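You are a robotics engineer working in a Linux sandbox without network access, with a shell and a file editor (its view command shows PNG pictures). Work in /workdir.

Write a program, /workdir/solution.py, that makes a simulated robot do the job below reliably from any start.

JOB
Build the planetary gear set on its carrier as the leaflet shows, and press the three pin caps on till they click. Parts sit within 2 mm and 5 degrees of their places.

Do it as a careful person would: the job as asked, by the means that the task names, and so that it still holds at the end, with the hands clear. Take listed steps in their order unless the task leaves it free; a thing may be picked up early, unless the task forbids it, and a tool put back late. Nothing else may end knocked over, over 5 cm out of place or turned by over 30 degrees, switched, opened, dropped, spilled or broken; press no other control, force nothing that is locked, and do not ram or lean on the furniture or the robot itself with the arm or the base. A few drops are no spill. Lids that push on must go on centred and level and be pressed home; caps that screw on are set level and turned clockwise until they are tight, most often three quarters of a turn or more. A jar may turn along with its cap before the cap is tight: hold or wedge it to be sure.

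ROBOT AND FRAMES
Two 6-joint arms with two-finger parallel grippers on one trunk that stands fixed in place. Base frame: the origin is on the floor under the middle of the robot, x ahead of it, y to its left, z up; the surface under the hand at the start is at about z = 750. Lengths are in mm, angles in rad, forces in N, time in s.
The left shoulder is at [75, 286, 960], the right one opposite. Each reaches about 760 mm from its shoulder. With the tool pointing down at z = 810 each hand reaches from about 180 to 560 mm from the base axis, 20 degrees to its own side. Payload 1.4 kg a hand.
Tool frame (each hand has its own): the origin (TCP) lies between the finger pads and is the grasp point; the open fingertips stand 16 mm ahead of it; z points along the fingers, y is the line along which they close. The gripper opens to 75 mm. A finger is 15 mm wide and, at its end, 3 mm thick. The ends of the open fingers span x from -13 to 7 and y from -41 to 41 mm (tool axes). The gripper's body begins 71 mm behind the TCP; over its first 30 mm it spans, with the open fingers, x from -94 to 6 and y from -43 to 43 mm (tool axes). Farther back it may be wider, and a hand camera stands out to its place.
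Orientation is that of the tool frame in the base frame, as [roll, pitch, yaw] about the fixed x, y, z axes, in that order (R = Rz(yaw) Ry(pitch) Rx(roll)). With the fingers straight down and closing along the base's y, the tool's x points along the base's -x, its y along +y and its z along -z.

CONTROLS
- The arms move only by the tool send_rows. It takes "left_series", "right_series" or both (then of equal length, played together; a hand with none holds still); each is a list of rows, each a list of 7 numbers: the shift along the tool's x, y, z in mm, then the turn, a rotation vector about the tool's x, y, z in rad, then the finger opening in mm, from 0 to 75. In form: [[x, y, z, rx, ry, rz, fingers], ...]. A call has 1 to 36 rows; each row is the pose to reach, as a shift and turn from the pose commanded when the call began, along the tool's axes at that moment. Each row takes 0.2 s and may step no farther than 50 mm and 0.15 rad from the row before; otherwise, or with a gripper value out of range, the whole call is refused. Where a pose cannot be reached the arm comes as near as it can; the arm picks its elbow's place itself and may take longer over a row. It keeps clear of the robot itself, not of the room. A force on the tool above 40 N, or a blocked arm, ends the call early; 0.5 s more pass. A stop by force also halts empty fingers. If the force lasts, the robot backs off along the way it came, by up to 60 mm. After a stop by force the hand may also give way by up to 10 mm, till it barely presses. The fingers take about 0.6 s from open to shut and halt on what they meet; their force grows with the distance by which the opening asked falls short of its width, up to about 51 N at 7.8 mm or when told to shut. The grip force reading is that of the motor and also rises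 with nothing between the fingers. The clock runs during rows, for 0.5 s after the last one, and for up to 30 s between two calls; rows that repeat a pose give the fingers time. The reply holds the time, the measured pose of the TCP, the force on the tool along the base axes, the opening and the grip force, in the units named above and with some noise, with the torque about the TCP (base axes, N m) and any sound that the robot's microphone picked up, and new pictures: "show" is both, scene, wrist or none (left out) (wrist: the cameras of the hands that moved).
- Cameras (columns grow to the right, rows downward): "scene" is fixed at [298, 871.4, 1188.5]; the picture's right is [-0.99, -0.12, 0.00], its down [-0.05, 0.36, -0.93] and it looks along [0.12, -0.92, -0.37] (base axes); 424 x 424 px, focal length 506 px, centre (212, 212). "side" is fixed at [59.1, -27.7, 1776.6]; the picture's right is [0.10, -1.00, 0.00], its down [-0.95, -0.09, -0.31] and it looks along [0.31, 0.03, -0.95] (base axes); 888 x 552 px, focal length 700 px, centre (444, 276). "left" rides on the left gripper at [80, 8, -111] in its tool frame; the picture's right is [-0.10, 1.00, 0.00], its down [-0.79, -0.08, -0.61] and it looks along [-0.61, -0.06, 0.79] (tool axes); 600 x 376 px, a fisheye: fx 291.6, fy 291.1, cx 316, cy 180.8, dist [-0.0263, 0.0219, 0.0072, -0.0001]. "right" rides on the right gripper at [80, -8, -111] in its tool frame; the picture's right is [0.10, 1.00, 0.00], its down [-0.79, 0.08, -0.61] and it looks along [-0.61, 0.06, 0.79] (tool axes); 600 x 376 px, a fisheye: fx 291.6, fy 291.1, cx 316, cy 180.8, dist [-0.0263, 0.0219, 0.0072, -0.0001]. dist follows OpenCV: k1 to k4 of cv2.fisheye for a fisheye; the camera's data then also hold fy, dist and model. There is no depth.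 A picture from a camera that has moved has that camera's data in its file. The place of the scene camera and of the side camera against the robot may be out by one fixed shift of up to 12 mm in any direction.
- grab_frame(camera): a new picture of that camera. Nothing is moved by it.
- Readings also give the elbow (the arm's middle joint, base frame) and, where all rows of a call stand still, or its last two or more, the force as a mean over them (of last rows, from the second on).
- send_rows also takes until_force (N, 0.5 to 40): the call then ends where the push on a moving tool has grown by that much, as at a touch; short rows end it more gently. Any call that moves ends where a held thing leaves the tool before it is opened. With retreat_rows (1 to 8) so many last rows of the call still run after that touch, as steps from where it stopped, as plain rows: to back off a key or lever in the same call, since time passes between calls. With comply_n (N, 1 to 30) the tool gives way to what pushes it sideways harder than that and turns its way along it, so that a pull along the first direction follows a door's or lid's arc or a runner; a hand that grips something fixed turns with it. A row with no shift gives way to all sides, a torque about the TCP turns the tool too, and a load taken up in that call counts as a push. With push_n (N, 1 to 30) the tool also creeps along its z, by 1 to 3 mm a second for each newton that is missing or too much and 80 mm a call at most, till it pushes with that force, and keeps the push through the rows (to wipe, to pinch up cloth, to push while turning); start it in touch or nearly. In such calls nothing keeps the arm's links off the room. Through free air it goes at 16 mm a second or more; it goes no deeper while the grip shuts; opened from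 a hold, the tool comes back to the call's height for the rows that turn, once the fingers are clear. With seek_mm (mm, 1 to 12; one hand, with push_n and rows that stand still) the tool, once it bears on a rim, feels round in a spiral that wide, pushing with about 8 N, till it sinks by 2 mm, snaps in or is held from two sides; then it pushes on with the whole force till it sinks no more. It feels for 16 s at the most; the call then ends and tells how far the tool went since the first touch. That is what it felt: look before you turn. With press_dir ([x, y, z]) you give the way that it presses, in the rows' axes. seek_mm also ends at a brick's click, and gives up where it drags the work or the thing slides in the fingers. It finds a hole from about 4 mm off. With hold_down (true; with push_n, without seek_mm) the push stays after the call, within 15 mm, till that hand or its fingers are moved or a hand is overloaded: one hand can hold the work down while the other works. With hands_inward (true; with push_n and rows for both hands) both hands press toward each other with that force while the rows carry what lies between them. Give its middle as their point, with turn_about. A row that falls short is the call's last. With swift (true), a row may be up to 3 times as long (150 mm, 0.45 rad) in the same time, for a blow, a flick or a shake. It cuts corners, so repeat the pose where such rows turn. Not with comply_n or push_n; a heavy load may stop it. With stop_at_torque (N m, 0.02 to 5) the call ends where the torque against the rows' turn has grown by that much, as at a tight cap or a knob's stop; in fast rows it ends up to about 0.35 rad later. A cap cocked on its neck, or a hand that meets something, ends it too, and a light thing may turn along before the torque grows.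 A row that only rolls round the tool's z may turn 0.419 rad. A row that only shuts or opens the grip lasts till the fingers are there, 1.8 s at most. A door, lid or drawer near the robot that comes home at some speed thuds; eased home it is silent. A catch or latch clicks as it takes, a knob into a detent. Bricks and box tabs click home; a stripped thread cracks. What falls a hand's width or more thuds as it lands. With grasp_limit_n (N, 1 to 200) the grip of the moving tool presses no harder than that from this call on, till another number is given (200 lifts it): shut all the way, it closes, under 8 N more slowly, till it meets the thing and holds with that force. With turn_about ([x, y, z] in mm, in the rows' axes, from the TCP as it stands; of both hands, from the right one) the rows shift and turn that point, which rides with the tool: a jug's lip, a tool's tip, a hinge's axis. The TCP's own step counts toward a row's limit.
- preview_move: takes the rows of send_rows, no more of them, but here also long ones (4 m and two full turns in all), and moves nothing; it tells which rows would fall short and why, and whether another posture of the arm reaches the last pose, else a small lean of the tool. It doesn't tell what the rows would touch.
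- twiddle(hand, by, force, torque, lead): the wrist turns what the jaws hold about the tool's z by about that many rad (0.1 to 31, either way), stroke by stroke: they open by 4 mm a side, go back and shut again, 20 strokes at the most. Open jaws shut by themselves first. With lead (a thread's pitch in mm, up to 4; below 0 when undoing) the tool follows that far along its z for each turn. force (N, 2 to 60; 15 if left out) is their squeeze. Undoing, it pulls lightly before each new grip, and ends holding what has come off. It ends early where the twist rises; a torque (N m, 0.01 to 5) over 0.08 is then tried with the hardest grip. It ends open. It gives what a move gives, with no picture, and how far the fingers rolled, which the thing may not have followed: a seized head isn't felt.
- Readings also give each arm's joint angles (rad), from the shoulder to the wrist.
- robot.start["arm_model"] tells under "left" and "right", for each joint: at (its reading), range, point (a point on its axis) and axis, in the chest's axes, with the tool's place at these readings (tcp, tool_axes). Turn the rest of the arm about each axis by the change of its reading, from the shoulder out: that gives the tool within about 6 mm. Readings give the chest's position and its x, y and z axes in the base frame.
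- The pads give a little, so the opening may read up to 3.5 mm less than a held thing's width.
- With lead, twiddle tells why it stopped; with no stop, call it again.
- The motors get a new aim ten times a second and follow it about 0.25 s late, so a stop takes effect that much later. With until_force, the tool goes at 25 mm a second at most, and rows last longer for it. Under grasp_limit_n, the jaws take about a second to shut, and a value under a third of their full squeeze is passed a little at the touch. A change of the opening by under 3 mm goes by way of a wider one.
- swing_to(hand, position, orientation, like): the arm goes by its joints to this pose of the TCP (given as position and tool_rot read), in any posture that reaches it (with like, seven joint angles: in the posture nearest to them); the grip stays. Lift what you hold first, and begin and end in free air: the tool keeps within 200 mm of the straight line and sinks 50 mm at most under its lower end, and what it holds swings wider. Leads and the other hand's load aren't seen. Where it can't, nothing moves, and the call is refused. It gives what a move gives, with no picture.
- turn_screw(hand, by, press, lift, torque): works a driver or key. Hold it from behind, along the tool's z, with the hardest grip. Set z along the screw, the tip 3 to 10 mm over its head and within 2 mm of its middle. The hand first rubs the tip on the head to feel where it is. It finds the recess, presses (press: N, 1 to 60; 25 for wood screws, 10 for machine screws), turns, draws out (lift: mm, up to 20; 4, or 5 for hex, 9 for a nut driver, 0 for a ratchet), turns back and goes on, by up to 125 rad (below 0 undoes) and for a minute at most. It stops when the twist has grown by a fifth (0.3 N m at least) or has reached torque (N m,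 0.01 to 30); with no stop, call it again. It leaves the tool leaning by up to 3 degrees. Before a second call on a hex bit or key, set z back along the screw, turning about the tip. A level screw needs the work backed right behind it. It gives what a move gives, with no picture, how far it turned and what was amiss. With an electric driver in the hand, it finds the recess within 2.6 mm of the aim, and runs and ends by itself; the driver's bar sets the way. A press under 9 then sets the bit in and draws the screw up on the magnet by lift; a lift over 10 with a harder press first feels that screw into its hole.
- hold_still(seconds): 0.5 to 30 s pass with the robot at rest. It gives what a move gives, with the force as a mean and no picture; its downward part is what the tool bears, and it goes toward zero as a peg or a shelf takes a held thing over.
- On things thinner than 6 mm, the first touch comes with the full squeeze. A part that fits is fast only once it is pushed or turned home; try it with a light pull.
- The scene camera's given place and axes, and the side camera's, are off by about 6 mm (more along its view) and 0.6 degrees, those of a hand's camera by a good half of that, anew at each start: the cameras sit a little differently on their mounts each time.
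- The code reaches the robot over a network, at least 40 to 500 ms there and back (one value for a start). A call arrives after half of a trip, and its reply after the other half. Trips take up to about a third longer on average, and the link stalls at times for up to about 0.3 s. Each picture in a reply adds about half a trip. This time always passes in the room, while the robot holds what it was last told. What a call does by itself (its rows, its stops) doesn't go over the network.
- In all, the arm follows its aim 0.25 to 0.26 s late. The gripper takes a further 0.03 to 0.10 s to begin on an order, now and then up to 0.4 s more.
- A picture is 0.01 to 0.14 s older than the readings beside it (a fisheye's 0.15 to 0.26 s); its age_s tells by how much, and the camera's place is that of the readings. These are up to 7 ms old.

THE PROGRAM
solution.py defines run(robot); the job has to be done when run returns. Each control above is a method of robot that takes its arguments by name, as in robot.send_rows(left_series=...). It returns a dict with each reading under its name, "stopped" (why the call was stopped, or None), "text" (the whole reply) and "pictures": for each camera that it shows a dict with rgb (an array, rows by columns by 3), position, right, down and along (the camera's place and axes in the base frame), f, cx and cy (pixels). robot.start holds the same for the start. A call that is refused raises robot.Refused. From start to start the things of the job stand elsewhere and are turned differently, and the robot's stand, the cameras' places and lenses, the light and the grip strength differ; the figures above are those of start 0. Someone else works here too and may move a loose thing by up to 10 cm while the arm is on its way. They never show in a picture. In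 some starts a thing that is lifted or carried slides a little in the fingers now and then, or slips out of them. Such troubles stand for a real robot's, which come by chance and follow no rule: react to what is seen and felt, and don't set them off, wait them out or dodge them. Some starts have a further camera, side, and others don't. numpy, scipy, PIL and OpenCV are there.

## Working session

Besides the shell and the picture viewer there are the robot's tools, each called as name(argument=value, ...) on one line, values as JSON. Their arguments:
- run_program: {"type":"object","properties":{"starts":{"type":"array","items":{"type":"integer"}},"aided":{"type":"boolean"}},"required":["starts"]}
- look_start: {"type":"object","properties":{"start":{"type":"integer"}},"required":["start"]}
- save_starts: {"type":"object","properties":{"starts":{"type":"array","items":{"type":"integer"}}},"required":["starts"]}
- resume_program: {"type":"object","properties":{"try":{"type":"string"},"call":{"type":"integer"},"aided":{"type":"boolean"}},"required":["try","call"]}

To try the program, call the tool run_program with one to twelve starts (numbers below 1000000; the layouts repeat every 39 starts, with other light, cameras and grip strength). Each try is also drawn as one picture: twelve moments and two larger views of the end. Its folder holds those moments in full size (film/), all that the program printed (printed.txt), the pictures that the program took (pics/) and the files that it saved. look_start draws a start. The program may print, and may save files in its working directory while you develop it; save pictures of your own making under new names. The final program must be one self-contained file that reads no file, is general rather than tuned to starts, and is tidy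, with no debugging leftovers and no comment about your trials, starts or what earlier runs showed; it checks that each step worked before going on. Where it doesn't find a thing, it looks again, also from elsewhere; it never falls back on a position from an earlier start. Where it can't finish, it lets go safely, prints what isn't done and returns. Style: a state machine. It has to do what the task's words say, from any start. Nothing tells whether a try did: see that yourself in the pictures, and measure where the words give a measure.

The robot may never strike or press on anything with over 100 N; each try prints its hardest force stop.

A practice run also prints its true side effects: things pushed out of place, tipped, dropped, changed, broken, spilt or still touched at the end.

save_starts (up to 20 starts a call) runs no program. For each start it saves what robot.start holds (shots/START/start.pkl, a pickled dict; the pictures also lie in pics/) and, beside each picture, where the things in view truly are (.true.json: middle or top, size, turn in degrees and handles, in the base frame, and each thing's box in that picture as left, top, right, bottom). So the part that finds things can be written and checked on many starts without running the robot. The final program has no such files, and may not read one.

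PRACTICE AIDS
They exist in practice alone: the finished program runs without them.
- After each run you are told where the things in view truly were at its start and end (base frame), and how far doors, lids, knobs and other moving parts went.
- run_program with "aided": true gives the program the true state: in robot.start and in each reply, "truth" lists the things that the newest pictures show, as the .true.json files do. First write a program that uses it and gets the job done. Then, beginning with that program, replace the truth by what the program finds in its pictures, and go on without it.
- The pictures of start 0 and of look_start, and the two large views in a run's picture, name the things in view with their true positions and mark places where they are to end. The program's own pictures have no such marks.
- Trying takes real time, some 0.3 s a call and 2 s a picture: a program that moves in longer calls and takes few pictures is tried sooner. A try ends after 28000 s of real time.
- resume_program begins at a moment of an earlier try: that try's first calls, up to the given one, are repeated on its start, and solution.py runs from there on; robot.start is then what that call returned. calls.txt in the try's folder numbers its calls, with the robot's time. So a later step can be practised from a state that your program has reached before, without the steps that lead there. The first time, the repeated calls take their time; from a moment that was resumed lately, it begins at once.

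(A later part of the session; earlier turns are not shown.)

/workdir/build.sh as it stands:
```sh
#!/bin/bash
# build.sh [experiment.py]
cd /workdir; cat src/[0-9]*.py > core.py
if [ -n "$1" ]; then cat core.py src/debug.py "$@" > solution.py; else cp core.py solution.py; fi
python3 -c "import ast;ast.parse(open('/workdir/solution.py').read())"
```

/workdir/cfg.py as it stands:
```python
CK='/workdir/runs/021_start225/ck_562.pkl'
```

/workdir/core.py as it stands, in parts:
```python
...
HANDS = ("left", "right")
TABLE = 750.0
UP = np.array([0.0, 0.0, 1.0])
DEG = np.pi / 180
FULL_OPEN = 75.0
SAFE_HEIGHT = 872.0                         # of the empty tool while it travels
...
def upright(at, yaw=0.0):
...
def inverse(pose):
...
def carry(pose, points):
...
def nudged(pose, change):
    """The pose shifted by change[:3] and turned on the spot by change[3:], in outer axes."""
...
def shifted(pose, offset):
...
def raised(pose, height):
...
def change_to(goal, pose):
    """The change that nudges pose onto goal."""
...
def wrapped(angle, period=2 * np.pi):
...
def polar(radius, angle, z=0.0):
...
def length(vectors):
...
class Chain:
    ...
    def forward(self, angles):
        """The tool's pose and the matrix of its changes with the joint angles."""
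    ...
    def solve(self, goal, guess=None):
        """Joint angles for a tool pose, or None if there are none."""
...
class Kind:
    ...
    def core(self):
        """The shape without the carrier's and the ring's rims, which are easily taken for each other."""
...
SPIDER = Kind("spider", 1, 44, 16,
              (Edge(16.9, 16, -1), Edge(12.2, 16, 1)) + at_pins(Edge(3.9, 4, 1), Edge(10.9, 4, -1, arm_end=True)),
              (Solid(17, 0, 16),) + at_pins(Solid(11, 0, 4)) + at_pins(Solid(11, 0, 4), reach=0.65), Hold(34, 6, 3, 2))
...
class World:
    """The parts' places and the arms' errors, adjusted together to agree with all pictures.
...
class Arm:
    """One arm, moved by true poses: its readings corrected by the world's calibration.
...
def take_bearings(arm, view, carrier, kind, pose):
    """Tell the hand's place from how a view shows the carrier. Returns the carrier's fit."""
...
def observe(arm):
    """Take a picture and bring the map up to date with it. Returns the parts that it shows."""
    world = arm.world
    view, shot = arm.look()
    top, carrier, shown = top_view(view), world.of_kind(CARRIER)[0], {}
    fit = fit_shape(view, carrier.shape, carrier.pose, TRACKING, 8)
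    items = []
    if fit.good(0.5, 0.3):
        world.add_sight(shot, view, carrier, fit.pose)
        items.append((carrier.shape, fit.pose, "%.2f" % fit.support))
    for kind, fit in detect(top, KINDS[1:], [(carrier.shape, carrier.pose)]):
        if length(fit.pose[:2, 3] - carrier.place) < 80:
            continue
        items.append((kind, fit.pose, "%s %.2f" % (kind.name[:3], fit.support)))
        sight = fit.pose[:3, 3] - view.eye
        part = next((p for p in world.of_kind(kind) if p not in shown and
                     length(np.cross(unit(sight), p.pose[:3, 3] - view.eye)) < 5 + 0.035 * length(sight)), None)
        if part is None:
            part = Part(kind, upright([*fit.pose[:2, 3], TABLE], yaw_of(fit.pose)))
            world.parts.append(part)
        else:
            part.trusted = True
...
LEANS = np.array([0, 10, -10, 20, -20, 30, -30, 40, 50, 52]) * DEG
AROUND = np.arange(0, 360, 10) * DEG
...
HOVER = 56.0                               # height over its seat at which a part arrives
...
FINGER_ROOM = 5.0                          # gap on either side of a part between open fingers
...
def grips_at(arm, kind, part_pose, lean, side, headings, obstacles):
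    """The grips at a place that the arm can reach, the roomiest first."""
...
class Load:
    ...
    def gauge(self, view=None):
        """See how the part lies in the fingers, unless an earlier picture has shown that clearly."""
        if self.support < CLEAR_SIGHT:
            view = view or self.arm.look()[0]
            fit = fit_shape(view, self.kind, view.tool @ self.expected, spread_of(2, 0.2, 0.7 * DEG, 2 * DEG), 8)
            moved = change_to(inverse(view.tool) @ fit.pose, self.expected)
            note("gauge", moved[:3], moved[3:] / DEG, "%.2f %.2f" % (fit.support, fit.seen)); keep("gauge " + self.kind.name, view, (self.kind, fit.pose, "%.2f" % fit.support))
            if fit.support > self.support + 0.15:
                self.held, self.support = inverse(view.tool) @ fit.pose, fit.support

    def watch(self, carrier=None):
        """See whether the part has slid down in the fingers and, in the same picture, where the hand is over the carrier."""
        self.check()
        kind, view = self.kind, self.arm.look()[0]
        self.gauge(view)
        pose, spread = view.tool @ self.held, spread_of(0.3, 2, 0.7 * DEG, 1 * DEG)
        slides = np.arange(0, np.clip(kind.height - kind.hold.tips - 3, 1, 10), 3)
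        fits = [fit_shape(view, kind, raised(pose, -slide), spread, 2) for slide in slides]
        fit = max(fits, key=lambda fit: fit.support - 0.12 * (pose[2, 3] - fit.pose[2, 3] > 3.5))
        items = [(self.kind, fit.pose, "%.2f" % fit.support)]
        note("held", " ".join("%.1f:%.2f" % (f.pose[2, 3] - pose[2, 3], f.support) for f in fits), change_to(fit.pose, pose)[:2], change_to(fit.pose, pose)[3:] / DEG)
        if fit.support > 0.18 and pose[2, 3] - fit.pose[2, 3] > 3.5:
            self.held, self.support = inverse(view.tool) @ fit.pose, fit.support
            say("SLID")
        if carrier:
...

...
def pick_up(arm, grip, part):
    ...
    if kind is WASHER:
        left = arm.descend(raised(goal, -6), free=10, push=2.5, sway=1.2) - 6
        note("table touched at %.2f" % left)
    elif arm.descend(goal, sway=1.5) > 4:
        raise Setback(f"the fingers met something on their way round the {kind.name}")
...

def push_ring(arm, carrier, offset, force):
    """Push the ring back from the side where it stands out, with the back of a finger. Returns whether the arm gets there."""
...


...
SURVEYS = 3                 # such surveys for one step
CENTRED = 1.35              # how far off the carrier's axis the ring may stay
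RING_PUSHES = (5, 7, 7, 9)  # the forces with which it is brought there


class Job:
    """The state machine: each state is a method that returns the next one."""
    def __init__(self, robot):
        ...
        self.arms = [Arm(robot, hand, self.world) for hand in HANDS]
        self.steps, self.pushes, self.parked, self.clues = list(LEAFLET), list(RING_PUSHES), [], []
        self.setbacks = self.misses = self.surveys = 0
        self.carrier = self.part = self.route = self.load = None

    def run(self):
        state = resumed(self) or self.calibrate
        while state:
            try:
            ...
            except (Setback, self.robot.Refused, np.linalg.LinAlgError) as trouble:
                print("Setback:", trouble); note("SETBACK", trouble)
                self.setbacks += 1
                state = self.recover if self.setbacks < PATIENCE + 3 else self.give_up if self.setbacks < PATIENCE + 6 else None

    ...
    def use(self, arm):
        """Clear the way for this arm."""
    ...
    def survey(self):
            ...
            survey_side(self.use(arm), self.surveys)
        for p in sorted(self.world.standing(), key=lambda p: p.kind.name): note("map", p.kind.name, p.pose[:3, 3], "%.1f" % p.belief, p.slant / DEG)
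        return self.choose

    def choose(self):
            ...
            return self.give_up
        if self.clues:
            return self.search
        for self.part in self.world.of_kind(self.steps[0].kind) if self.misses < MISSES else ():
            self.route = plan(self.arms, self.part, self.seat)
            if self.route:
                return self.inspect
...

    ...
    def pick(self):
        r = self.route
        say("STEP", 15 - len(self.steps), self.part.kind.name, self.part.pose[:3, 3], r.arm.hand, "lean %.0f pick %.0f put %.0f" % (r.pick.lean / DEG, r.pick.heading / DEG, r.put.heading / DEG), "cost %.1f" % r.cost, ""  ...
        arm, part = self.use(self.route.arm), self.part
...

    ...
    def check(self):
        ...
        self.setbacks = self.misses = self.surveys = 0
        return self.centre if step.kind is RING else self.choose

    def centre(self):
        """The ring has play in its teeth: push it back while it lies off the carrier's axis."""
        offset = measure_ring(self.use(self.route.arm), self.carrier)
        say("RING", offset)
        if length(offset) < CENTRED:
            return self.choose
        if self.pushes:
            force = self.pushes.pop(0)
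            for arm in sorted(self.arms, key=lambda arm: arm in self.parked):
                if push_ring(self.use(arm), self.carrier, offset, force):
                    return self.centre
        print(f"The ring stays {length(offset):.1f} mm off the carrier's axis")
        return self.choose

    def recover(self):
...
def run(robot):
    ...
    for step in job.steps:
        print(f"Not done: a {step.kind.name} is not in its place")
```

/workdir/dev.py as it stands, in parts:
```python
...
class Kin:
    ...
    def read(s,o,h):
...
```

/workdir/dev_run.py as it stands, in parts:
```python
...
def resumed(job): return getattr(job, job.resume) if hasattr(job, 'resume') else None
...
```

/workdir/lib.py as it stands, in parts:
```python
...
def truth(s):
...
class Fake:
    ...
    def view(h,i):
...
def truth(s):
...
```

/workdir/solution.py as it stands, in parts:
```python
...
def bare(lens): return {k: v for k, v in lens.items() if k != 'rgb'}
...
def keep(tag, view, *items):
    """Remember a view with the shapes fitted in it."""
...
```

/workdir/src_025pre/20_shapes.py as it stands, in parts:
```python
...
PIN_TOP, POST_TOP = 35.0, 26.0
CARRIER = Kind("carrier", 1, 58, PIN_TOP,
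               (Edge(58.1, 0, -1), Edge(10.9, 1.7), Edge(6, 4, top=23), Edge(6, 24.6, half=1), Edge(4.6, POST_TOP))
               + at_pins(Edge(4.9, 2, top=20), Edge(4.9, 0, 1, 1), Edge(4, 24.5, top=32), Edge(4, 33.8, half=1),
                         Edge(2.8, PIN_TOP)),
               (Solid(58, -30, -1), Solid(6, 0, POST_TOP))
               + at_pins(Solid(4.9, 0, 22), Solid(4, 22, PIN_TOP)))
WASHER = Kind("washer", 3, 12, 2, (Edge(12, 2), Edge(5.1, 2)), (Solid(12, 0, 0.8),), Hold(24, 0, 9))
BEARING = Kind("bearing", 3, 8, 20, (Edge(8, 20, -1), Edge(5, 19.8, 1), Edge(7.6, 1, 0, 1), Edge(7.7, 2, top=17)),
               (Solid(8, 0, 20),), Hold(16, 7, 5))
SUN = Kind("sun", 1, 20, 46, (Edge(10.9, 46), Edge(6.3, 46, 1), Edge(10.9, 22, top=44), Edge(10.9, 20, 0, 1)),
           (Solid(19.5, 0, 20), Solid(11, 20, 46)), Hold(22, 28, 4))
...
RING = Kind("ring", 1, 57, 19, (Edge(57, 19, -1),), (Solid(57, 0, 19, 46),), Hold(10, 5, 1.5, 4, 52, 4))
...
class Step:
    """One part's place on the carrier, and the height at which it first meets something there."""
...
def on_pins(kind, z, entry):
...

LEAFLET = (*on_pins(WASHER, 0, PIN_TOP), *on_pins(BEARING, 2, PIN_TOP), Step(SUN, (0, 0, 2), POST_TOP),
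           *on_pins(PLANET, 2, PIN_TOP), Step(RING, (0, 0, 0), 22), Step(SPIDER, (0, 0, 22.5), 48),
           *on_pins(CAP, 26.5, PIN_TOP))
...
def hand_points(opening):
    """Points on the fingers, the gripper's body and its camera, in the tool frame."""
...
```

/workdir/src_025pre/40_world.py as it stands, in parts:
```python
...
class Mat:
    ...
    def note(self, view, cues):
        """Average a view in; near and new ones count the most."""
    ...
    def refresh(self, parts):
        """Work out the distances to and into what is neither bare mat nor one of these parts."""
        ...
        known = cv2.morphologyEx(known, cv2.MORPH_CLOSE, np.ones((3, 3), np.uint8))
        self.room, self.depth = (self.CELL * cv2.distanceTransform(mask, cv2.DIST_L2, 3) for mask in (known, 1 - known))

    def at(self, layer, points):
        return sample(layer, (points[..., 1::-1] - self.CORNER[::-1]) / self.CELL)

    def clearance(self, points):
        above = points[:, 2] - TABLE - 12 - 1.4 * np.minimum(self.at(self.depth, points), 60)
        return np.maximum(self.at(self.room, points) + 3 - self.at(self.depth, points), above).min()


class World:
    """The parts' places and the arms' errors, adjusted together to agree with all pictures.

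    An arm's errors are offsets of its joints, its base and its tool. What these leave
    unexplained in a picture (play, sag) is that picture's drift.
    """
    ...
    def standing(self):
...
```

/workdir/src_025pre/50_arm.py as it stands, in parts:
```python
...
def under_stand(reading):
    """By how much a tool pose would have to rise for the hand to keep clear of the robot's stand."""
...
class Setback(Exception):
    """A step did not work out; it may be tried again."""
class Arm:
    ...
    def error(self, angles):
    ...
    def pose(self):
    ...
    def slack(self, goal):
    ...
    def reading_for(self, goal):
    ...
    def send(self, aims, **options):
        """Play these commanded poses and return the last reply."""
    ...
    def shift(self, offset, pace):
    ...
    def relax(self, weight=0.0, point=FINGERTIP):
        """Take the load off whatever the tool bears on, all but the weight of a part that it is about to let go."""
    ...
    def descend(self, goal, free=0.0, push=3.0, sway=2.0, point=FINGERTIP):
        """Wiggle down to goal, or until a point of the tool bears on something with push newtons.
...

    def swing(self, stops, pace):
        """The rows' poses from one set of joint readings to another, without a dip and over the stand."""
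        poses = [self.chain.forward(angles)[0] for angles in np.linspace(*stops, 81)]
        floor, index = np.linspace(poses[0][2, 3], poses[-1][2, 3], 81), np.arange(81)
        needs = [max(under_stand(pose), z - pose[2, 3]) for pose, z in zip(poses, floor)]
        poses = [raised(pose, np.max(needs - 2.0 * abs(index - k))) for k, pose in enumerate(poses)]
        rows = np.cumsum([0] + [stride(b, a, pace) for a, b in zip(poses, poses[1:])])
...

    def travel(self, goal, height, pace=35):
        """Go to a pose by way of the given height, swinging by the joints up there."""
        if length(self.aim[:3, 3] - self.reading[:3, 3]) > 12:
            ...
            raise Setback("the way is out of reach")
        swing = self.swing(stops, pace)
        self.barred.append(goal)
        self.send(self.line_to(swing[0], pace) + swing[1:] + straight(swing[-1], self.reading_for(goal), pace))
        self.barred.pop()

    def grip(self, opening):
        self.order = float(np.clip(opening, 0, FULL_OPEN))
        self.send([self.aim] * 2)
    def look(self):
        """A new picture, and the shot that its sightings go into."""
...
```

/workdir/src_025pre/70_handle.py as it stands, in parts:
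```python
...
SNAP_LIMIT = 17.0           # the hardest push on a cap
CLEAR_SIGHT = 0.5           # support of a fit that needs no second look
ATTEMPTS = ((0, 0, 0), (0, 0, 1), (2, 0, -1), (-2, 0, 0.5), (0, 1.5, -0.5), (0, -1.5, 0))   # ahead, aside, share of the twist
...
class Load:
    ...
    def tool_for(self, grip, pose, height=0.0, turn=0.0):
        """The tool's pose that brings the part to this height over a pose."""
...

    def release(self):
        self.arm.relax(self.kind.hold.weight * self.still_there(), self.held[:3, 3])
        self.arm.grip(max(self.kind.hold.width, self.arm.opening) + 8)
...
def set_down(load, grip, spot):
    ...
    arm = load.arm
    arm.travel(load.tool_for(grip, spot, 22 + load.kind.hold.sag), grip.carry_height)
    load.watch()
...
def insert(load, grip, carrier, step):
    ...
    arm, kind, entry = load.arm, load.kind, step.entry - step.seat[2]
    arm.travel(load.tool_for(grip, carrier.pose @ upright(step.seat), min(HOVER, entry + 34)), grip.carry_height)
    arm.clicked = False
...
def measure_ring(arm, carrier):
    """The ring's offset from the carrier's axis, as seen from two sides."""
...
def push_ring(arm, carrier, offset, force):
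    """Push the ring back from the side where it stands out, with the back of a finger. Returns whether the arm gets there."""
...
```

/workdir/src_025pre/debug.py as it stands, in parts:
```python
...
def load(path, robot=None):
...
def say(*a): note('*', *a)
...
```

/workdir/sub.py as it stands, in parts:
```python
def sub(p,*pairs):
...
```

```bash
cd /workdir; cp -r src src_025; python3 - <<'E'
from sub import sub
sub('src/40_world.py',
("""        self.room, self.depth = (self.CELL * cv2.distanceTransform(mask, cv2.DIST_L2, 3) for mask in (known, 1 - known))
""","""        self.room, self.depth = (self.CELL * cv2.distanceTransform(mask, cv2.DIST_L2, 3) for mask in (known, 1 - known))

    def skyline(self, parts):
        \"\"\"How high things reach near each cell; any of the loose parts might have been moved there.\"\"\"
        self.refresh(parts)
        heights = np.maximum(self.height_of(self.depth), max([20] + [p.kind.height for p in parts if p.kind is not CARRIER]))
        for part in parts:
            top = part.pose[2, 3] - TABLE + max(solid.top for solid in part.shape.solids)
            heights = np.maximum(heights, top * (length(self.CELLS[..., :2] - part.place) < part.kind.radius + 5))
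        return cv2.dilate(np.float32(TABLE + heights), cv2.getStructuringElement(cv2.MORPH_ELLIPSE, (19, 19)))

    @staticmethod
    def height_of(depth):
        return 12 + 1.4 * np.minimum(depth, 60)
"""),
("above = points[:, 2] - TABLE - 12 - 1.4 * np.minimum(self.at(self.depth, points), 60)","above = points[:, 2] - TABLE - self.height_of(self.at(self.depth, points))"))
sub('src/50_arm.py',
('''    def swing(self, stops, pace):
        """The rows' poses from one set of joint readings to another, without a dip and over the stand."""
        poses = [self.chain.forward(angles)[0] for angles in np.linspace(*stops, 81)]
        floor, index = np.linspace(poses[0][2, 3], poses[-1][2, 3], 81), np.arange(81)
        needs = [max(under_stand(pose), z - pose[2, 3]) for pose, z in zip(poses, floor)]
''','''    def swing(self, stops, pace, rise=None):
        """The rows' poses from one set of joint readings to another, over the stand.

        They do not dip on the way; or else rise tells by how much each true pose is to be raised or lowered.
        """
        postures, index = np.linspace(*stops, 81), np.arange(81)
        poses = [self.chain.forward(angles)[0] for angles in postures]
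        needs = np.maximum(0, np.linspace(poses[0][2, 3], poses[-1][2, 3], 81) - [pose[2, 3] for pose in poses])
        if rise:
            needs = [rise(nudged(pose, self.error(angles))) for pose, angles in zip(poses, postures)]
        needs = [need + under_stand(raised(pose, need)) for pose, need in zip(poses, needs)]
'''),
('''    def travel(self, goal, height, pace=35):
        """Go to a pose by way of the given height, swinging by the joints up there."""''',
'''    def travel(self, goal, height, pace=35, rise=None):
        """Go to a pose, swinging by the joints at the given height, or as low as rise allows if the arm can."""'''),
('''        swing = self.swing(stops, pace)
        self.barred''','''        swing = self.swing(stops, pace)
        if rise:
            low = self.swing([self.angles, self.chain.solve(self.reading_for(goal))], pace, rise)
            note("low", [round(self.chain.slack(self.chain.solve(pose)), 2) for pose in low], [round(pose[2, 3]) for pose in low], "high", round(max(pose[2, 3] for pose in swing)))
            if all(self.chain.slack(self.chain.solve(pose)) > -0.03 for pose in low):
                swing = low
        self.barred'''))
sub('src/70_handle.py',
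('''    def release(self):
''','''    def bring(self, goal):
        """Carry the part to a pose of the tool, slowly and low, so that it has not far to fall if it slips."""
        arm, mat = self.arm, self.arm.world.mat
        underside = polar(self.kind.radius * np.array([[0.5], [1]]), AROUND).reshape(-1, 3)
        points, skyline = np.vstack([hand_points(arm.opening), carry(self.held, underside)]), mat.skyline(arm.world.standing())

        def rise(pose):
            places = carry(pose, points)
            return np.max(mat.at(skyline, places) - places[:, 2]) + CARRY_GAP + self.kind.hold.sag

        arm.travel(goal, self.grip.carry_height, 20, rise)

    def release(self):
'''),
("    arm.travel(load.tool_for(grip, spot, 22 + load.kind.hold.sag), grip.carry_height)","    load.bring(load.tool_for(grip, spot, 22 + load.kind.hold.sag))"),
("    arm.travel(load.tool_for(grip, carrier.pose @ upright(step.seat), min(HOVER, entry + 34)), grip.carry_height)","    load.bring(load.tool_for(grip, carrier.pose @ upright(step.seat), min(HOVER, entry + 34)))"),
("CLEAR_SIGHT = 0.5 ","CARRY_GAP = 18.0            # between a carried part and what it passes over\nCLEAR_SIGHT = 0.5 "))
open('src/70_handle.py','a').write('''

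def turn_gears(arm, carrier, angle):
    """Turn the sun by its hub: driven by three planets at once, the ring moves to their middle. Returns whether the arm can."""
    seat, pairs = carrier.pose @ upright(SUN_STEP.seat), []
    for lean in LEANS:
        grips = list(grips_at(arm, SUN, seat, lean, 0, AROUND, []))
        pairs = [(a, b) for a, b in product(grips, grips) if abs(wrapped(b.heading - a.heading - angle)) < DEG]
        if pairs:
            break
    else:
        return False
    grip, _ = min(pairs, key=lambda pair: pair[0].cost + pair[1].cost)
    arm.order = SUN.hold.width + 2 * FINGER_ROOM
    arm.travel(raised(grip.pose(seat), 36), SAFE_HEIGHT)
    take_bearings(arm, arm.look()[0], carrier, RING, carrier.pose)
    if arm.descend(grip.pose(seat), sway=1.5) > 4:
        raise Setback("the fingers met something on their way round the sun")
    arm.grip(0)
    offset = change_to(arm.reading, arm.reading_for(grip.pose(seat)))[:3] - 2 * UP
    headings = grip.heading + np.linspace(0, angle, 16)
    arm.send([shifted(arm.reading_for(replace(grip, heading=heading).pose(seat)), offset) for heading in headings])
    note("turned", grip.lean / DEG, grip.heading / DEG, offset, "lead", change_to(arm.aim, arm.reading)[:3], change_to(arm.aim, arm.reading)[3:] / DEG, arm.force, arm.opening)
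    arm.relax()
    arm.grip(SUN.hold.width + 2 * FINGER_ROOM)
    arm.shift(40 * UP, 8)
    arm.grip(FULL_OPEN)
    return True
''')
sub('src/20_shapes.py',
("""LEAFLET = (*on_pins(WASHER, 0, PIN_TOP), *on_pins(BEARING, 2, PIN_TOP), Step(SUN, (0, 0, 2), POST_TOP),
""","""SUN_STEP = Step(SUN, (0, 0, 2), POST_TOP)
LEAFLET = (*on_pins(WASHER, 0, PIN_TOP), *on_pins(BEARING, 2, PIN_TOP), SUN_STEP,
"""))
E
ls runs/025_start309/ck_* | tr '\n' ' '; grep -n "STATE centre" runs/025_start309/notes.txt
cat > exp_turn.py <<'E'
def centre(self):
    arm = self.use(self.route.arm)
    def m(tag):
        o = measure_ring(arm, self.carrier); say("RING", tag, o); print(tag, o); return o
    o = m('start')
    for k, a in enumerate((60, -60, 60, -40)):
        print(turn_gears(arm, self.carrier, a * DEG)); o = m('turned %d' % a)
        if k < 3:
            push_ring(arm, self.carrier, polar(1.0, (330, 90, 210)[k] * DEG), 7); o = m('pushed')
    return self.choose
Job.centre = centre
E
```

```text
runs/025_start309/ck_108.pkl runs/025_start309/ck_124.pkl runs/025_start309/ck_142.pkl runs/025_start309/ck_157.pkl runs/025_start309/ck_177.pkl runs/025_start309/ck_191.pkl runs/025_start309/ck_211.pkl runs/025_start309/ck_224.pkl runs/025_start309/ck_242.pkl runs/025_start309/ck_257.pkl runs/025_start309/ck_277.pkl runs/025_start309/ck_292.pkl runs/025_start309/ck_312.pkl runs/025_start309/ck_327.pkl runs/025_start309/ck_351.pkl runs/025_start309/ck_364.pkl runs/025_start309/ck_387.pkl runs/025_start309/ck_404.pkl runs/025_start309/ck_430.pkl runs/025_start309/ck_443.pkl runs/025_start309/ck_461.pkl runs/025_start309/ck_476.pkl runs/025_start309/ck_491.pkl runs/025_start309/ck_506.pkl runs/025_start309/ck_521.pkl runs/025_start309/ck_526.pkl runs/025_start309/ck_538.pkl runs/025_start309/ck_559.pkl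 runs/025_start309/ck_572.pkl runs/025_start309/ck_593.pkl runs/025_start309/ck_605.pkl runs/025_start309/ck_624.pkl runs/025_start309/ck_637.pkl runs/025_start309/ck_657.pkl runs/025_start309/ck_71.pkl runs/025_start309/ck_86.pkl 432:461 STATE centre
444:476 STATE centre
456:491 STATE centre
467:506 STATE centre
479:521 STATE centre
```

```bash
cd /workdir; echo "CK='/workdir/runs/025_start309/ck_461.pkl'" > cfg.py; ./build.sh dev_run.py cfg.py exp_turn.py
```

```text
(no output)
```

resume_program(try="runs/025_start309", call=461)

```text
start 309: the program ran to its end; ended at 1868 s after 279 calls; force stops 0; side effects: none; picture: runs/026_start309/film.png
truly, at the start (base frame, mm): pinion washer middle [341.0, -43.0, 751.0], turned -113.0 degrees; needle bearing middle [300.0, -26.0, 760.0], turned -166.0 degrees; planet pinion middle [449.0, -304.0, 760.0], turned -162.0 degrees; pinion washer middle [494.0, -211.0, 751.0], turned -87.0 degrees; needle bearing middle [309.0, -125.0, 760.0], turned -67.0 degrees; planet pinion middle [639.0, 58.0, 760.0], turned -137.0 degrees; pinion washer middle [331.0, -183.0, 751.0], turned -82.0 degrees; needle bearing middle [387.0, -109.0, 760.0], turned -175.0 degrees; planet pinion middle [509.0, -123.0, 760.0], turned 177.0 degrees; sun pinion middle [442.0, 165.0, 773.0], turned -154.0 degrees; ring gear middle [598.0, 296.0, 759.0], turned 94.0 degrees; carrier spider middle [445.0, 275.0, 758.0], turned -55.0 degrees; pin cap middle [490.0, -71.0, 755.0], turned -120.0 degrees; pin cap middle [328.0, 71.0, 755.0], turned 121.0 degrees; pin cap middle [343.0, -222.0, 755.0], turned -166.0 degrees; planet carrier middle [495.0, 15.0, 786.0], turned -90.0 degrees
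truly, at the end (base frame, mm): pinion washer middle [467.0, 31.0, 781.0], turned -82.0 degrees; needle bearing middle [524.0, 32.0, 792.0], turned 175.0 degrees; planet pinion middle [466.0, 32.0, 792.0], turned 140.0 degrees; pinion washer middle [495.0, -18.0, 781.0], turned -30.0 degrees; needle bearing middle [467.0, 32.0, 792.0], turned -53.0 degrees; planet pinion middle [494.0, -18.0, 792.0], turned 115.0 degrees; pinion washer middle [524.0, 32.0, 781.0], turned -84.0 degrees; needle bearing middle [495.0, -18.0, 792.0], turned 104.0 degrees; planet pinion middle [524.0, 31.0, 792.0], turned 141.0 degrees; sun pinion middle [495.0, 15.0, 805.0], turned -145.0 degrees; ring gear middle [495.0, 15.0, 789.0], turned 56.0 degrees; carrier spider middle [495.0, 7.0, 810.0], turned -90.0 degrees; pin cap middle [495.0, -18.0, 812.0], turned -119.0 degrees; pin cap middle [466.0, 31.0, 812.0], turned 132.0 degrees; pin cap middle [524.0, 32.0, 812.0], turned -75.0 degrees; red plug middle [360.0, -462.0, 758.0], turned 0.0 degrees
start [-1.2   1.23  0.  ]
True
turned 60 [-0.2  -0.03  0.  ]
pushed [-0.4   0.49  0.  ]
True
turned -60 [-0.03  0.59  0.  ]
pushed [ 0.24 -2.29  0.  ]
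True
turned 60 [-0.28  0.55  0.  ]
pushed [2.05 1.08 0.  ]
True
turned -40 [-0.2   0.51  0.  ]
left to do 0 real 1138
```

```bash
cd /workdir; grep -E "turned|low |STEP|SETBACK|carrier turned|out of reach|blocked" runs/026_start309/notes.txt | cut -c1-330
```

```text
476 turned 20.0 300.0 [-0.25  0.45 -6.21] lead [-0.49 -0.43 -1.39] [ 0.38 -0.41  0.4 ] [-6.3  4.1  0. ] 21.1
484 * RING turned 60 [-0.2  -0.03  0.  ]
498 turned 20.0 0.0 [ 1.16  0.19 -3.57] lead [-0.11 -0.17 -1.63] [-0.07  0.05 -0.74] [-5.2  3.9 -0.3] 21.0
506 * RING turned -60 [-0.03  0.59  0.  ]
530 turned 20.0 300.0 [ 0.72 -1.16 -3.69] lead [-0.99 -0.33 -2.36] [0.23 0.26 0.6 ] [-1.3  0.4  2.6] 21.2
538 * RING turned 60 [-0.28  0.55  0.  ]
561 turned 20.0 350.0 [ 1.62  0.28 -1.19] lead [-0.7  -0.55 -2.02] [-0.15  0.28 -1.09] [-5.6  3.   0.9] 21.4
569 * RING turned -40 [-0.2   0.51  0.  ]
571 * STEP 11 spider [431.08 287.66 750.  ] left lean 20 pick 350 put 675 cost 3.1 
582 low [np.float64(1.03), np.float64(1.1), np.float64(1.16), np.float64(1.14), np.float64(1.11), np.float64(1.09), np.float64(1.02), np.float64(0.96), np.float64(0.9), np.float64(0.84), np.float64(0.81), np.float64(0.75), np.float64(0.7), np.float64(0.65), np.float64(0.59), np.float64(0.54), np.float64(0.5)] [813, 813, 813, 813
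592 *   blocked at 25.3 [ 1.17 -1.96]
593 *   blocked at 24.9 [-2.65 -0.11]
605 *   blocked at 11.8 [-2.04 -0.1 ]
616 * STEP 12 cap [ 341.08 -217.77  750.  ] left lean 30 pick 300 put 30 cost 6.1 
627 low [np.float64(0.27), np.float64(0.28), np.float64(0.29), np.float64(0.3), np.float64(0.31), np.float64(0.31), np.float64(0.33), np.float64(0.32), np.float64(0.3), np.float64(0.27), np.float64(0.24), np.float64(0.21), np.float64(0.23), np.float64(0.25), np.float64(0.27), np.float64(0.29), np.float64(0.31), np.float64(0.33)]
637 *   blocked at 5.6 [-2.3   3.27]
638 *   blocked at 5.4 [-1.42  3.18]
664 * STEP 13 cap [322.1   75.56 750.  ] left lean 10 pick 320 put 330 cost 1.5 
674 low [np.float64(1.02), np.float64(0.99), np.float64(0.95), np.float64(0.91), np.float64(0.84), np.float64(0.77), np.float64(0.7), np.float64(0.63), np.float64(0.59), np.float64(0.53), np.float64(0.42)] [809, 809, 810, 811, 826, 841, 856, 868, 868, 868, 868] high 881
685 *   blocked at 7.7 [ 1.25 -0.37]
686 *   blocked at 7.9 [1.93 0.53]
709 * STEP 14 cap [486.11 -65.04 750.  ] right lean 20 pick 80 put 80 cost 4.2 
720 low [np.float64(0.55), np.float64(0.48), np.float64(0.38), np.float64(0.32)] [864, 864, 864, 864] high 871
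```

```bash
cd /workdir; sed -i 's/note("low", \[round(self.chain.slack(self.chain.solve(pose)), 2) for pose in low\], /note("low %.2f" % min(self.chain.slack(self.chain.solve(pose)) for pose in low), /' src/50_arm.py; grep -n "STEP 12" -A95 runs/026_start309/notes.txt | grep -v " low " | cut -c1-200 | sed -n '10,100p'; cat summ.py
```

```text
150-627 STATE place
152-629 held 0.0:0.74 -3.1:0.15 [-0.01  0.03] [ 0.03 -0.13 -0.  ]
153-629 carrier [1.62 2.06 1.01] [ 0.51 -0.05  0.61] 0.58 0.27
154-630 descend [-2.79  0.57 13.47] [ 0.26  0.98 -0.62] lead [ 0.84 -0.17  0.  ] lag 0.0 [-1.1  0.5 -0.4]
155-631 descend [ 2.71 -1.23 10.37] [-0.24 -0.16  0.14] lead [-2.71  1.23 -3.9 ] lag 3.9 [ 1.2  0.  -0.8]
156-632 descend [ 1.91 -0.83  2.37] [-0.18  0.02  0.17] lead [-0.57  0.25  0.  ] lag 0.0 [-0.8  0.7  0.2]
157-633 descend [-0.49 -0.03 -5.33] [0.19 0.26 0.04] lead [0.15 0.01 0.  ] lag 0.0 [ 1.3 -2.  -1. ]
158-634 held 0.1:0.57 -3.7:0.19 [-0.07 -0.05] [ 0.2  -0.41 -0.  ]
159-634 carrier [-0.73 -1.1   0.03] [ 0.05 -0.01 -0.12] 0.52 0.25
160-635 descend [ 1.91  0.16 13.78] [-0.23 -0.24  0.19] lead [-1.91 -0.16 -6.7 ] lag 6.4 [-0.2 -0.3 -0.1]
161-636 descend [-3.49  3.76  8.68] [0.63 1.05 0.2 ] lead [-4.23 -0.58 -8.06] lag 8.1 [-1.9  1.6 -0.1]
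162-637 descend [-2.19  3.46  8.58] [ 0.63  0.78 -0.  ] lead [ -6.52  -0.02 -15.01] lag 15.0 [ 2.8 -1.8  3.6]
163-637 *   blocked at 5.6 [-2.3   3.27]
164-638 rock [-1.29  3.36  8.38] [ 0.36  1.02 -0.01] lead [ -6.99  -0.04 -14.04] [ 2.5 -2.2  4.3]
165-638 *   blocked at 5.4 [-1.42  3.18]
166-639 rock [-2.89  1.76  7.68] [ 0.08  0.83 -0.22] lead [ -5.34   1.56 -13.5 ] [-6.   3.5  1.2]
167-639 *   lowered to 4.7 [-2.97  1.6   4.87] [-6.   3.5  1.2]
168-642 held 0.1:0.74 -2.7:0.15 [-0.04  0.06] [ 0.03 -0.25  0.  ]
169-642 carrier [-0.39 -0.5  -0.6 ] [-0.01  0.15 -0.08] 0.61 0.26
170-643 descend [ 1.12  0.64 12.09] [-0.07 -0.16  0.02] lead [-1.12 -0.64 -6.38] lag 2.1 [-2.4  1.4 -1.4]
171-644 descend [1.52 0.44 1.99] [-0.21 -0.32 -0.1 ] lead [-0.46 -0.13  0.  ] lag 0.0 [ 2.  -0.9  0.7]
172-645 descend [0.62 0.64 2.29] [-0.06 -0.36  0.08] lead [-0.62 -0.64 -2.8 ] lag 2.8 [-5.8  4.6 -0.4]
173-646 descend [ 2.62 -0.06  0.59] [-0.21 -0.59  0.1 ] lead [-2.62  0.06 -3.6 ] lag 3.6 [ 0.3 -0.3  0.1]
174-647 held 0.1:0.78 -3.2:0.07 [0.01 0.02] [-0.04 -0.25  0.  ]
175-647 carrier [-0.23  0.13 -0.06] [-0.02 -0.14  0.  ] 0.54 0.26
176-648 descend [-0.53  0.95  9.74] [0.24 0.16 0.11] lead [ 0.16 -0.28  0.  ] lag 0.0 [ 0.8 -0.5 -0.4]
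177-649 descend [ 1.37 -0.35  4.84] [ 0.04 -0.17  0.02] lead [-1.37  0.35 -2.1 ] lag 2.1 [ 1.6 -0.4  0. ]
178-650 descend [1.97 0.75 2.94] [-0.1  -0.4   0.27] lead [-1.97 -0.75 -5.04] lag 5.0 [ 4.4 -4.   3.2]
179-651 descend [0.77 0.45 2.54] [ 0.01 -0.12  0.13] lead [-5.5   1.54 -7.52] lag 7.6 [-2.6  1.8  0.4]
180-652 descend [0.87 0.45 2.74] [ 0.  -0.2  0.1] lead [ -6.87   2.07 -10.25] lag 10.3 [ 2.2 -2.   2.3]
181-653 descend [0.67 0.35 2.34] [-0.08 -0.25  0.16] lead [ -8.47   2.94 -12.52] lag 12.7 [-1.   0.3  3.5]
182-654 descend [0.57 0.35 2.04] [ 0.09 -0.07  0.08] lead [ -9.65   3.49 -14.67] lag 14.9 [-1.5  1.2  3.3]
183-654 *   lowered to -1.0 [ 0.56  0.32 -0.94] [-1.5  1.2  3.3]
184-655 press 6.0 [517.69  37.93 824.52] [-1.5  1.9  4.9]
185-656 press 8.5 [517.4   38.34 823.63] [-0.3  0.6  7.5]
186-657     {} heard: snap
187-657 press 11.0 [516.54  37.19 821.87] [-3.8  1.6  9.8]
188-660 STATE check
189-662 carrier [-0.3  -0.78  0.24] [-0.03 -0.08 -0.02] 0.52 0.24
190-662 seated? cap base 0.52 -0.2:0.50 0.53
191-662 STATE choose
192-662 STATE inspect
193-664 inspected cap [322.1   75.56 750.  ] 4.0 [0. 0. 0.] 1
194-664 STATE pick
195-664 * STEP 13 cap [322.1   75.56 750.  ] left lean 10 pick 320 put 330 cost 1.5 
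196-666 pregrasp cap [-0.23  1.01 -0.22] 0.71 1.00
197-667 descend [ 3.22 -1.85 20.35] [ 0.14 -0.72  0.19] lead [-0.96  0.56  0.  ] lag 0.0 [-0.8  0.9  1.5]
198-668 descend [ 0.12  0.35 11.65] [ 0.07 -0.36  0.13] lead [-0.03 -0.1   0.  ] lag 0.0 [0.7 0.  1.1]
199-669 descend [-0.48 -0.05  5.15] [-0.1   0.07 -0.08] lead [0.15 0.02 0.  ] lag 0.0 [ 0.   0.1 -0.1]
200-670 descend [ 0.42  0.05 -0.35] [-0.17 -0.02 -0.08] lead [-0.12 -0.01  0.  ] lag 0.0 [-0.1  0.4 -0.6]
201-671 gripped 14.6 [-0.09  0.44 -0.95] held [ 0.9   0.   19.77]
202-674 gauge [-0.29 -0.15  0.07] [-0.    0.07  0.  ] 0.69 0.42
203-674 STATE place
205-676 held 0.1:0.73 -0.1:0.67 [0.07 0.05] [-0.02  0.08  0.  ]
206-676 carrier [ 1.5   1.01 -0.28] [ 0.13 -0.12  0.59] 0.61 0.12
207-677 descend [-1.49 -2.11 19.21] [-0.1   0.2  -0.47] lead [0.45 0.63 0.  ] lag 0.0 [ 4.6 -3.5  1. ]
208-678 descend [-1.59  1.29  8.51] [0.04 0.45 0.1 ] lead [ 0.48 -0.39  0.  ] lag 0.0 [-5.2  4.4 -0.3]
209-679 descend [ 1.11 -0.31  3.01] [ 0.16  0.06 -0.12] lead [-0.33  0.09 -1.5 ] lag 1.5 [ 4.8 -2.6 -0.6]
210-680 descend [-0.69  1.39 -2.79] [0.25 0.47 0.2 ] lead [ 0.21 -0.42  0.  ] lag 0.0 [-2.8  2.1 -1.2]
211-681 held 0.3:0.60 -0.2:0.69 [0.25 0.06] [0.08 0.22 0.  ]
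212-681 carrier [-0.41 -0.53  0.61] [ 0.02  0.21 -0.4 ] 0.57 0.09
213-682 descend [ 1.87 -0.05 17.49] [-0.35 -0.38  0.23] lead [-1.87  0.05 -5.37] lag 5.0 [ 0.8 -0.1  0.5]
214-683 descend [ 1.67 -0.45 11.49] [-0.48 -0.64  0.29] lead [-0.5   0.13  0.  ] lag 0.0 [-0.6  0.7  0.8]
215-684 descend [ 1.17 -1.05 10.99] [-0.38 -0.69  0.14] lead [-1.17  1.05 -6.5 ] lag 6.5 [-0.2  0.5  3.7]
216-685 descend [ 1.27 -0.25 10.69] [-0.29 -0.28  0.11] lead [ -7.11   4.23 -11.53] lag 11.7 [-1.6  0.5  2.3]
217-685 *   blocked at 7.7 [ 1.25 -0.37]
218-686 rock [ 1.97  0.65 10.89] [ 0.42 -0.28  0.08] lead [ -7.19   2.91 -11.02] [ 2.4 -2.1  4.9]
219-686 *   blocked at 7.9 [1.93 0.53]
220-687 rock [ 0.37 -0.85 10.29] [-0.48  0.09 -0.25] lead [ -5.51   4.27 -10.19] [-3.4  2.4  2.5]
221-687 *   lowered to 7.3 [ 0.36 -0.99  7.27] [-3.4  2.4  2.5]
222-690 held 0.1:0.62 -0.1:0.69 [ 0.11 -0.04] [ 0.07  0.12 -0.  ]
223-690 carrier [-0.98 -1.72  0.73] [-0.16  0.32 -0.28] 0.56 0.12
224-691 descend [0.26 0.38 4.79] [0.01 0.04 0.02] lead [-0.08 -0.11  0.  ] lag 0.0 [-4.6  3.9 -0.8]
225-692 descend [ 1.46 -0.22  1.59] [ 0.05 -0.12  0.05] lead [-0.44  0.07 -1.59] lag 1.6 [ 0.3 -0.7  0. ]
226-693 descend [-1.64  0.88 -5.51] [ 0.3   0.33 -0.07] lead [ 0.49 -0.26  0.  ] lag 0.0 [ 0.2 -0.6  0.2]
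227-694 held 0.2:0.81 -0.1:0.44 [0.06 0.07] [-0.04  0.04  0.  ]
228-694 carrier [-0.36 -0.02  0.28] [-0.02  0.11 -0.12] 0.64 0.09
229-695 descend [ 1.02 -0.66 10.77] [-0.19 -0.31  0.02] lead [-1.02  0.66 -3.8 ] lag 3.3 [1.6 0.1 0.1]
230-696 descend [-1.28  1.34  7.37] [0.32 0.12 0.02] lead [-3.51  1.99 -6.82] lag 6.9 [-0.7  0.   0.2]
231-697 descend [-1.28  0.84  4.07] [0.44 0.45 0.  ] lead [-4.13  2.9  -8.4 ] lag 8.4 [ 4.2 -2.9  2. ]
232-698 descend [-0.88  1.54  3.17] [0.19 0.13 0.11] lead [ -4.49   2.17 -10.77] lag 10.8 [-1.   0.6  2. ]
233-698 *   lowered to 0.2 [-0.92  1.44  0.24] [-1.   0.6  2. ]
234-699 press 6.0 [457.44  40.46 825.86] [-0.1 -0.3  4.7]
235-700 press 8.5 [456.37  39.68 824.98] [-2.2  1.5  6.6]
236-701     {} heard: snap
import sys,glob,re
for d in sorted(glob.glob('runs/%s*'%sys.argv[1]),key=lambda d:int(d.split('start')[-1].split('_')[0])):
    out=[]
    for l in open(d+'/notes.txt'):
        w=l.split()
        if ' * STEP' in l:
            m=re.search(r'\] (left|right) lean (\S+)',l);out.append('|%s%s%s%s%s'%(w[4][:2],'' if len(sys.argv)<3 else '@'+w[0],m[1][0].upper(),m[2] if m[2]!='0' else '','v' if 'via' in l else ''))
        elif 'lowered to' in l: out.append('%.0f'%float(w[4]))
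        elif 'SETBACK' in l: out.append('!'+''.join(x[0] for x in w[2:]))
        elif 'SURVEY' in l: out.append('SURVEY')
    s=' '.join(out);s=re.sub(r'( !\w+)(\1)+',r'\1*',s)
    print(d.split('start')[-1],s)
```

```bash
cd /workdir; cat > slips2.py <<'E'
import glob,re
for f in sorted(glob.glob('runs/0[12]*/notes.txt')):
    L=open(f).read().split('\n');step=None;last=-9;car=None
    for i,l in enumerate(L):
        if 'map carrier' in l: car=l.split('carrier')[1][:26]
        if '* STEP' in l: step=l.split('STEP')[1].strip()[:38]
        if ('left the tool' in l and 'SETBACK' not in l) or 'has slipped' in l:
            n=int(l.split()[0])
            if n-last<8: continue
            last=n
            nxt=next((x.split('STEP')[1].strip()[:38] for x in L[i:] if '* STEP' in x),None)
            print(f.split('/')[1],step,'->',nxt,'carrier',car)
E
python3 slips2.py; python3 -c "import pyflakes" ; python3 -c "import pycodestyle"
```

```text
017_start88 0 washer [480.15   2.71 749.77] left l -> 0 washer [512.13 -68.2  750.46] right  carrier  [445.88 169.43 780.  ] 9.
017_start88 6 sun [588.62 169.42 750.  ] left lean -> 6 sun [572.73 172.19 750.  ] left lean carrier  [445.88 169.43 780.  ] 9.
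017_start88 8 planet [ 253.72 -128.83  750.  ] lef -> 8 planet [527.23  70.07 750.  ] left l carrier  [445.88 169.43 780.  ] 9.
017_start90 7 planet [ 502.41 -111.99  750.  ] rig -> 7 planet [299.79 -53.14 750.  ] left l carrier  [483.8    9.94 780.  ] 9.
017_start90 11 spider [357.59  97.62 750.  ] right -> 11 spider [343.38  94.4  750.  ] right carrier  [483.8    9.94 780.  ] 9.
018_start118 10 washer [367.25  90.48 750.18] left  -> None carrier  [482.07 164.29 780.  ] 9.
021_start198 12 cap [327.52 -86.65 750.  ] left lea -> 12 cap [385.44 187.54 750.  ] left lea carrier  [456.08  76.71 780.  ] 9.
021_start232 9 planet [206.69 -64.93 750.  ] left l -> 9 planet [250.87 -84.75 750.  ] left l carrier  [378.02 115.51 780.  ] 9.
024_start242 0 washer [479.53 -99.62 750.24] left l -> 0 washer [ 506.02 -145.72  750.36] rig carrier  [500.76  83.51 780.  ] 9.
024_start253 1 washer [ 228.62 -138.01  750.42] rig -> 1 washer [200.32 -56.76 750.4 ] right  carrier  [387.57   2.32 780.  ] 9.
024_start256 9 planet [ 296.56 -219.86  750.  ] rig -> 9 planet [ 303.46 -190.96  750.  ] lef carrier  [436.86 117.97 780.  ] 9.
024_start257 8 planet [ 530.26 -202.26  750.  ] rig -> 8 planet [ 546.08 -137.76  750.  ] rig carrier  [450.     8.96 780.  ] 9.
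024_start268 9 planet [310.85 -26.88 750.  ] left l -> 9 planet [336.09  -5.41 750.  ] left l carrier  [482.41 103.26 780.  ] 9.
025_start311 6 sun [329.55 263.14 750.  ] left lean -> None carrier  [491.98  23.17 780.  ] 9.Traceback (most recent call last):
  File "<string>", line 1, in <module>
    import pyflakes
ModuleNotFoundError: No module named 'pyflakes'
Traceback (most recent call last):
  File "<string>", line 1, in <module>
    import pycodestyle
ModuleNotFoundError: No module named 'pycodestyle'
```

```bash
cd /workdir; python3 - <<'E'
from sub import sub
import re
s=open('src/70_handle.py').read()
a=s.index('def push_ring'); b=s.index('def turn_gears')
s=s[:a]+s[b:]
open('src/70_handle.py','w').write(s)
sub('src/70_handle.py',
('''            moved = change_to(inverse(view.tool) @ fit.pose, self.expected)
''','''            moved = change_to(inverse(view.tool) @ fit.pose, self.expected)  # dev
'''),
('''        items = [(self.kind, fit.pose, "%.2f" % fit.support)]
''','''        items = [(self.kind, fit.pose, "%.2f" % fit.support)]  # dev
'''),
('''            items.append((carrier.shape, fit.pose, "%.2f" % fit.support))
        keep("held " + self.kind.name, view, *items)
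        if carrier and fit.seen > 0.1 and fit.support < 0.15:
            raise Setback("the carrier is not where it was")
''','''            keep("held " + self.kind.name, view, *items, (carrier.shape, fit.pose, "%.2f" % fit.support))
            if fit.seen > 0.1 and fit.support < 0.15:
                raise Setback("the carrier is not where it was")
'''),
('''        left = arm.descend(raised(goal, -6), free=10, push=2.5, sway=1.2) - 6
        note("table touched at %.2f" % left)
''','''        arm.descend(raised(goal, -6), free=10, push=2.5, sway=1.2)
'''),
('''    """Turn the sun by its hub: driven by three planets at once, the ring moves to their middle. Returns whether the arm can."""
    seat, pairs = carrier.pose @ upright(SUN_STEP.seat), []
''','''    """Turn the sun by its hub, if the arm can: driven by three planets at once, the ring moves to their middle."""
    seat = carrier.pose @ upright(SUN_STEP.seat)
'''),
('''    take_bearings(arm, arm.look()[0], carrier, RING, carrier.pose)
    if arm.descend(grip.pose(seat), sway=1.5) > 4:''','''    take_bearings(arm, arm.look()[0], carrier, RING, carrier.pose)
    if arm.descend(grip.pose(seat), sway=1.5) > 6:'''),
('''    offset = change_to(arm.reading, arm.reading_for(grip.pose(seat)))[:3] - 2 * UP
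''','''    offset = change_to(arm.reading, arm.reading_for(grip.pose(seat)))[:3] - 2 * UP
'''))
sub('src/55_scout.py',
("    items = []\n","    items = []  # dev\n"),
('''        items.append((carrier.shape, fit.pose, "%.2f" % fit.support))''','''        items.append((carrier.shape, fit.pose, "%.2f" % fit.support))  # dev'''),
('''        items.append((kind, fit.pose, "%s %.2f" % (kind.name[:3], fit.support)))''','''        items.append((kind, fit.pose, "%s %.2f" % (kind.name[:3], fit.support)))  # dev'''))
sub('src/80_job.py',
('''CENTRED = 1.35              # how far off the carrier's axis the ring may stay
RING_PUSHES = (5, 7, 7, 9)  # the forces with which it is brought there
''','''CENTRED = 1.4               # how far off the carrier's axis the ring may stay
GEAR_TURNS = (60, -60, 40, -40)     # degrees by which the sun is turned to bring it there
'''),
("self.steps, self.pushes, self.parked, self.clues = list(LEAFLET), list(RING_PUSHES), [], []","self.steps, self.turns, self.parked, self.clues = list(LEAFLET), list(GEAR_TURNS), [], []"),
("        self.carrier = self.part = self.route = self.load = None\n","        self.carrier = self.part = self.route = self.load = None\n        self.centred = False\n"),
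("        state = resumed(self) or self.calibrate\n","        state = self.calibrate\n        state = resumed(self) or state  # dev\n"),
('''print("Setback:", trouble); note("SETBACK", trouble)''','''print("Setback:", trouble)
                note("SETBACK", trouble)'''),
('''p.pose[:3, 3], "%.1f" % p.belief, p.slant / DEG)
''','''p.pose[:3, 3], "%.1f" % p.belief, p.slant / DEG)  # dev
'''),
("        r = self.route\n","        r = self.route  # dev\n"),
('''        if self.clues:
            return self.search
''','''        if self.clues:
            return self.search
        if self.steps[0].kind is SPIDER and self.turns and not self.centred:
            return self.centre
'''),
("        return self.centre if step.kind is RING else self.choose\n","        return self.choose\n"),
('''        """The ring has play in its teeth: push it back while it lies off the carrier's axis."""
        offset = measure_ring(self.use(self.route.arm), self.carrier)
        say("RING", offset)
        if length(offset) < CENTRED:
            return self.choose
        if self.pushes:
            force = self.pushes.pop(0)
            for arm in sorted(self.arms, key=lambda arm: arm in self.parked):
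                if push_ring(self.use(arm), self.carrier, offset, force):
                    return self.centre
        print(f"The ring stays {length(offset):.1f} mm off the carrier's axis")
        return self.choose
''','''        """The ring has play in its teeth: turn the gears and see whether that has brought it onto the carrier's axis."""
        angle = self.turns.pop(0) * DEG
        for arm in sorted(self.arms, key=lambda arm: arm in self.parked):
            if turn_gears(self.use(arm), self.carrier, angle):
                break
        offset = measure_ring(arm, self.carrier)
        say("RING", offset)
        self.centred = length(offset) < CENTRED
        return self.choose
'''),
('''        print(f"Not done: a {step.kind.name} is not in its place")
''','''        print(f"Not done: a {step.kind.name} is not in its place")
    if not job.centred:
        print("Not done: the ring has not been seen centred")
'''))
E
cat > strip.py <<'E'
import re,sys,ast
out=[]
for l in open('/workdir/core.py'):
    t=l.strip()
    if t.endswith('# dev') or re.match(r'(note|say|keep|checkpoint)\(',t): continue
    out.append(l)
s=''.join(out); ast.parse(s); open('/workdir/solution.py','w').write(s)
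E
sed -i 's/else cp core.py solution.py; fi/else python3 strip.py; fi/' build.sh; ./build.sh; grep -nE "(^|[^._a-z])(note|say|keep|checkpoint|resumed)\(" solution.py; wc solution.py; awk 'length>130' solution.py | wc -l; grep -n "measure_ring" -A12 src/70_handle.py | head -30
cat > ttest.py <<'E'
from lib import *
def setup(s,seed):
    st=pickle.load(open(f'shots/{s}/start.pkl','rb'));W=World();rng=np.random.default_rng(seed)
    for h in HANDS: W.errors[h]=rng.normal(size=18)*W.ERROR_SPREAD*.9
    W.mat.bare=np.ones_like(W.mat.bare);W.mat.bare[:5]=0;W.mat.refresh([])
    return W,[Arm(Fake(st),h,W) for h in HANDS]
cs=set()
for s in range(39):
    for k,c,yaw,tilt in truth(s):
        if k is CARRIER: cs.add((round(c[0]),round(c[1])))
print(sorted(cs))
for c in sorted(cs):
    r=''
    for seed in range(3):
        W,arms=setup(0,seed);seat=upright([*c,782])
        for arm in arms:
            f='-'
            for lean in LEANS:
                g=list(grips_at(arm,SUN,seat,lean,0,AROUND,[]))
                if [1 for a,b in product(g,g) if abs(wrapped(b.heading-a.heading-60*DEG))<DEG]: f='%d'%round(lean/DEG);break
            r+=' '+arm.hand[0]+f
    print(c,r,flush=True)
E
./build.sh dev_run.py; OMP_NUM_THREADS=1 timeout 500 python3 ttest.py
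```

```text
720:    def note(self, view, cues):
 1804 10779 86535 solution.py
4
221:def measure_ring(arm, carrier):
222-    """The ring's offset from the carrier's axis, as seen from two sides."""
223-    weights, total = 1e-3 * np.eye(3), np.zeros(3)
224-    for askew in (45, -45):
225-        pose = vantage(arm, carrier.pose[:3, 3] + RING.height * UP, 220, askew * DEG)
226-        if pose is not None:
227-            arm.travel(pose, SAFE_HEIGHT)
228-            offset, across = ring_offset(arm, carrier)
229-            weight = np.outer(across, across) + 0.2 * np.eye(3)
230-            weights, total = weights + weight, total + weight @ offset
231-    return np.linalg.solve(weights, total)
232-
233-
[(345, -35), (395, 15), (395, 65), (395, 115), (445, -35), (445, 15), (445, 65), (445, 115), (445, 165), (495, 15), (495, 65), (495, 115), (495, 165)]
(345, -35)  l0 r0 l0 r0 l0 r0
(395, 15)  l0 r10 l0 r10 l0 r10
(395, 65)  l0 r20 l0 r20 l0 r20
(395, 115)  l0 r30 l0 r30 l0 r30
(445, -35)  l20 r10 l20 r10 l20 r10
(445, 15)  l10 r20 l10 r20 l10 r20
(445, 65)  l0 r30 l10 r30 l10 r30
(445, 115)  l0 r40 l0 r40 l0 r40
(445, 165)  l0 r50 l0 r50 l0 r50
(495, 15)  l20 r30 l20 r30 l20 r30
(495, 65)  l20 r40 l20 r40 l20 r40
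(495, 115)  l10 r50 l10 r50 l10 r50
(495, 165)  l0 r52 l10 r- l10 r52
```

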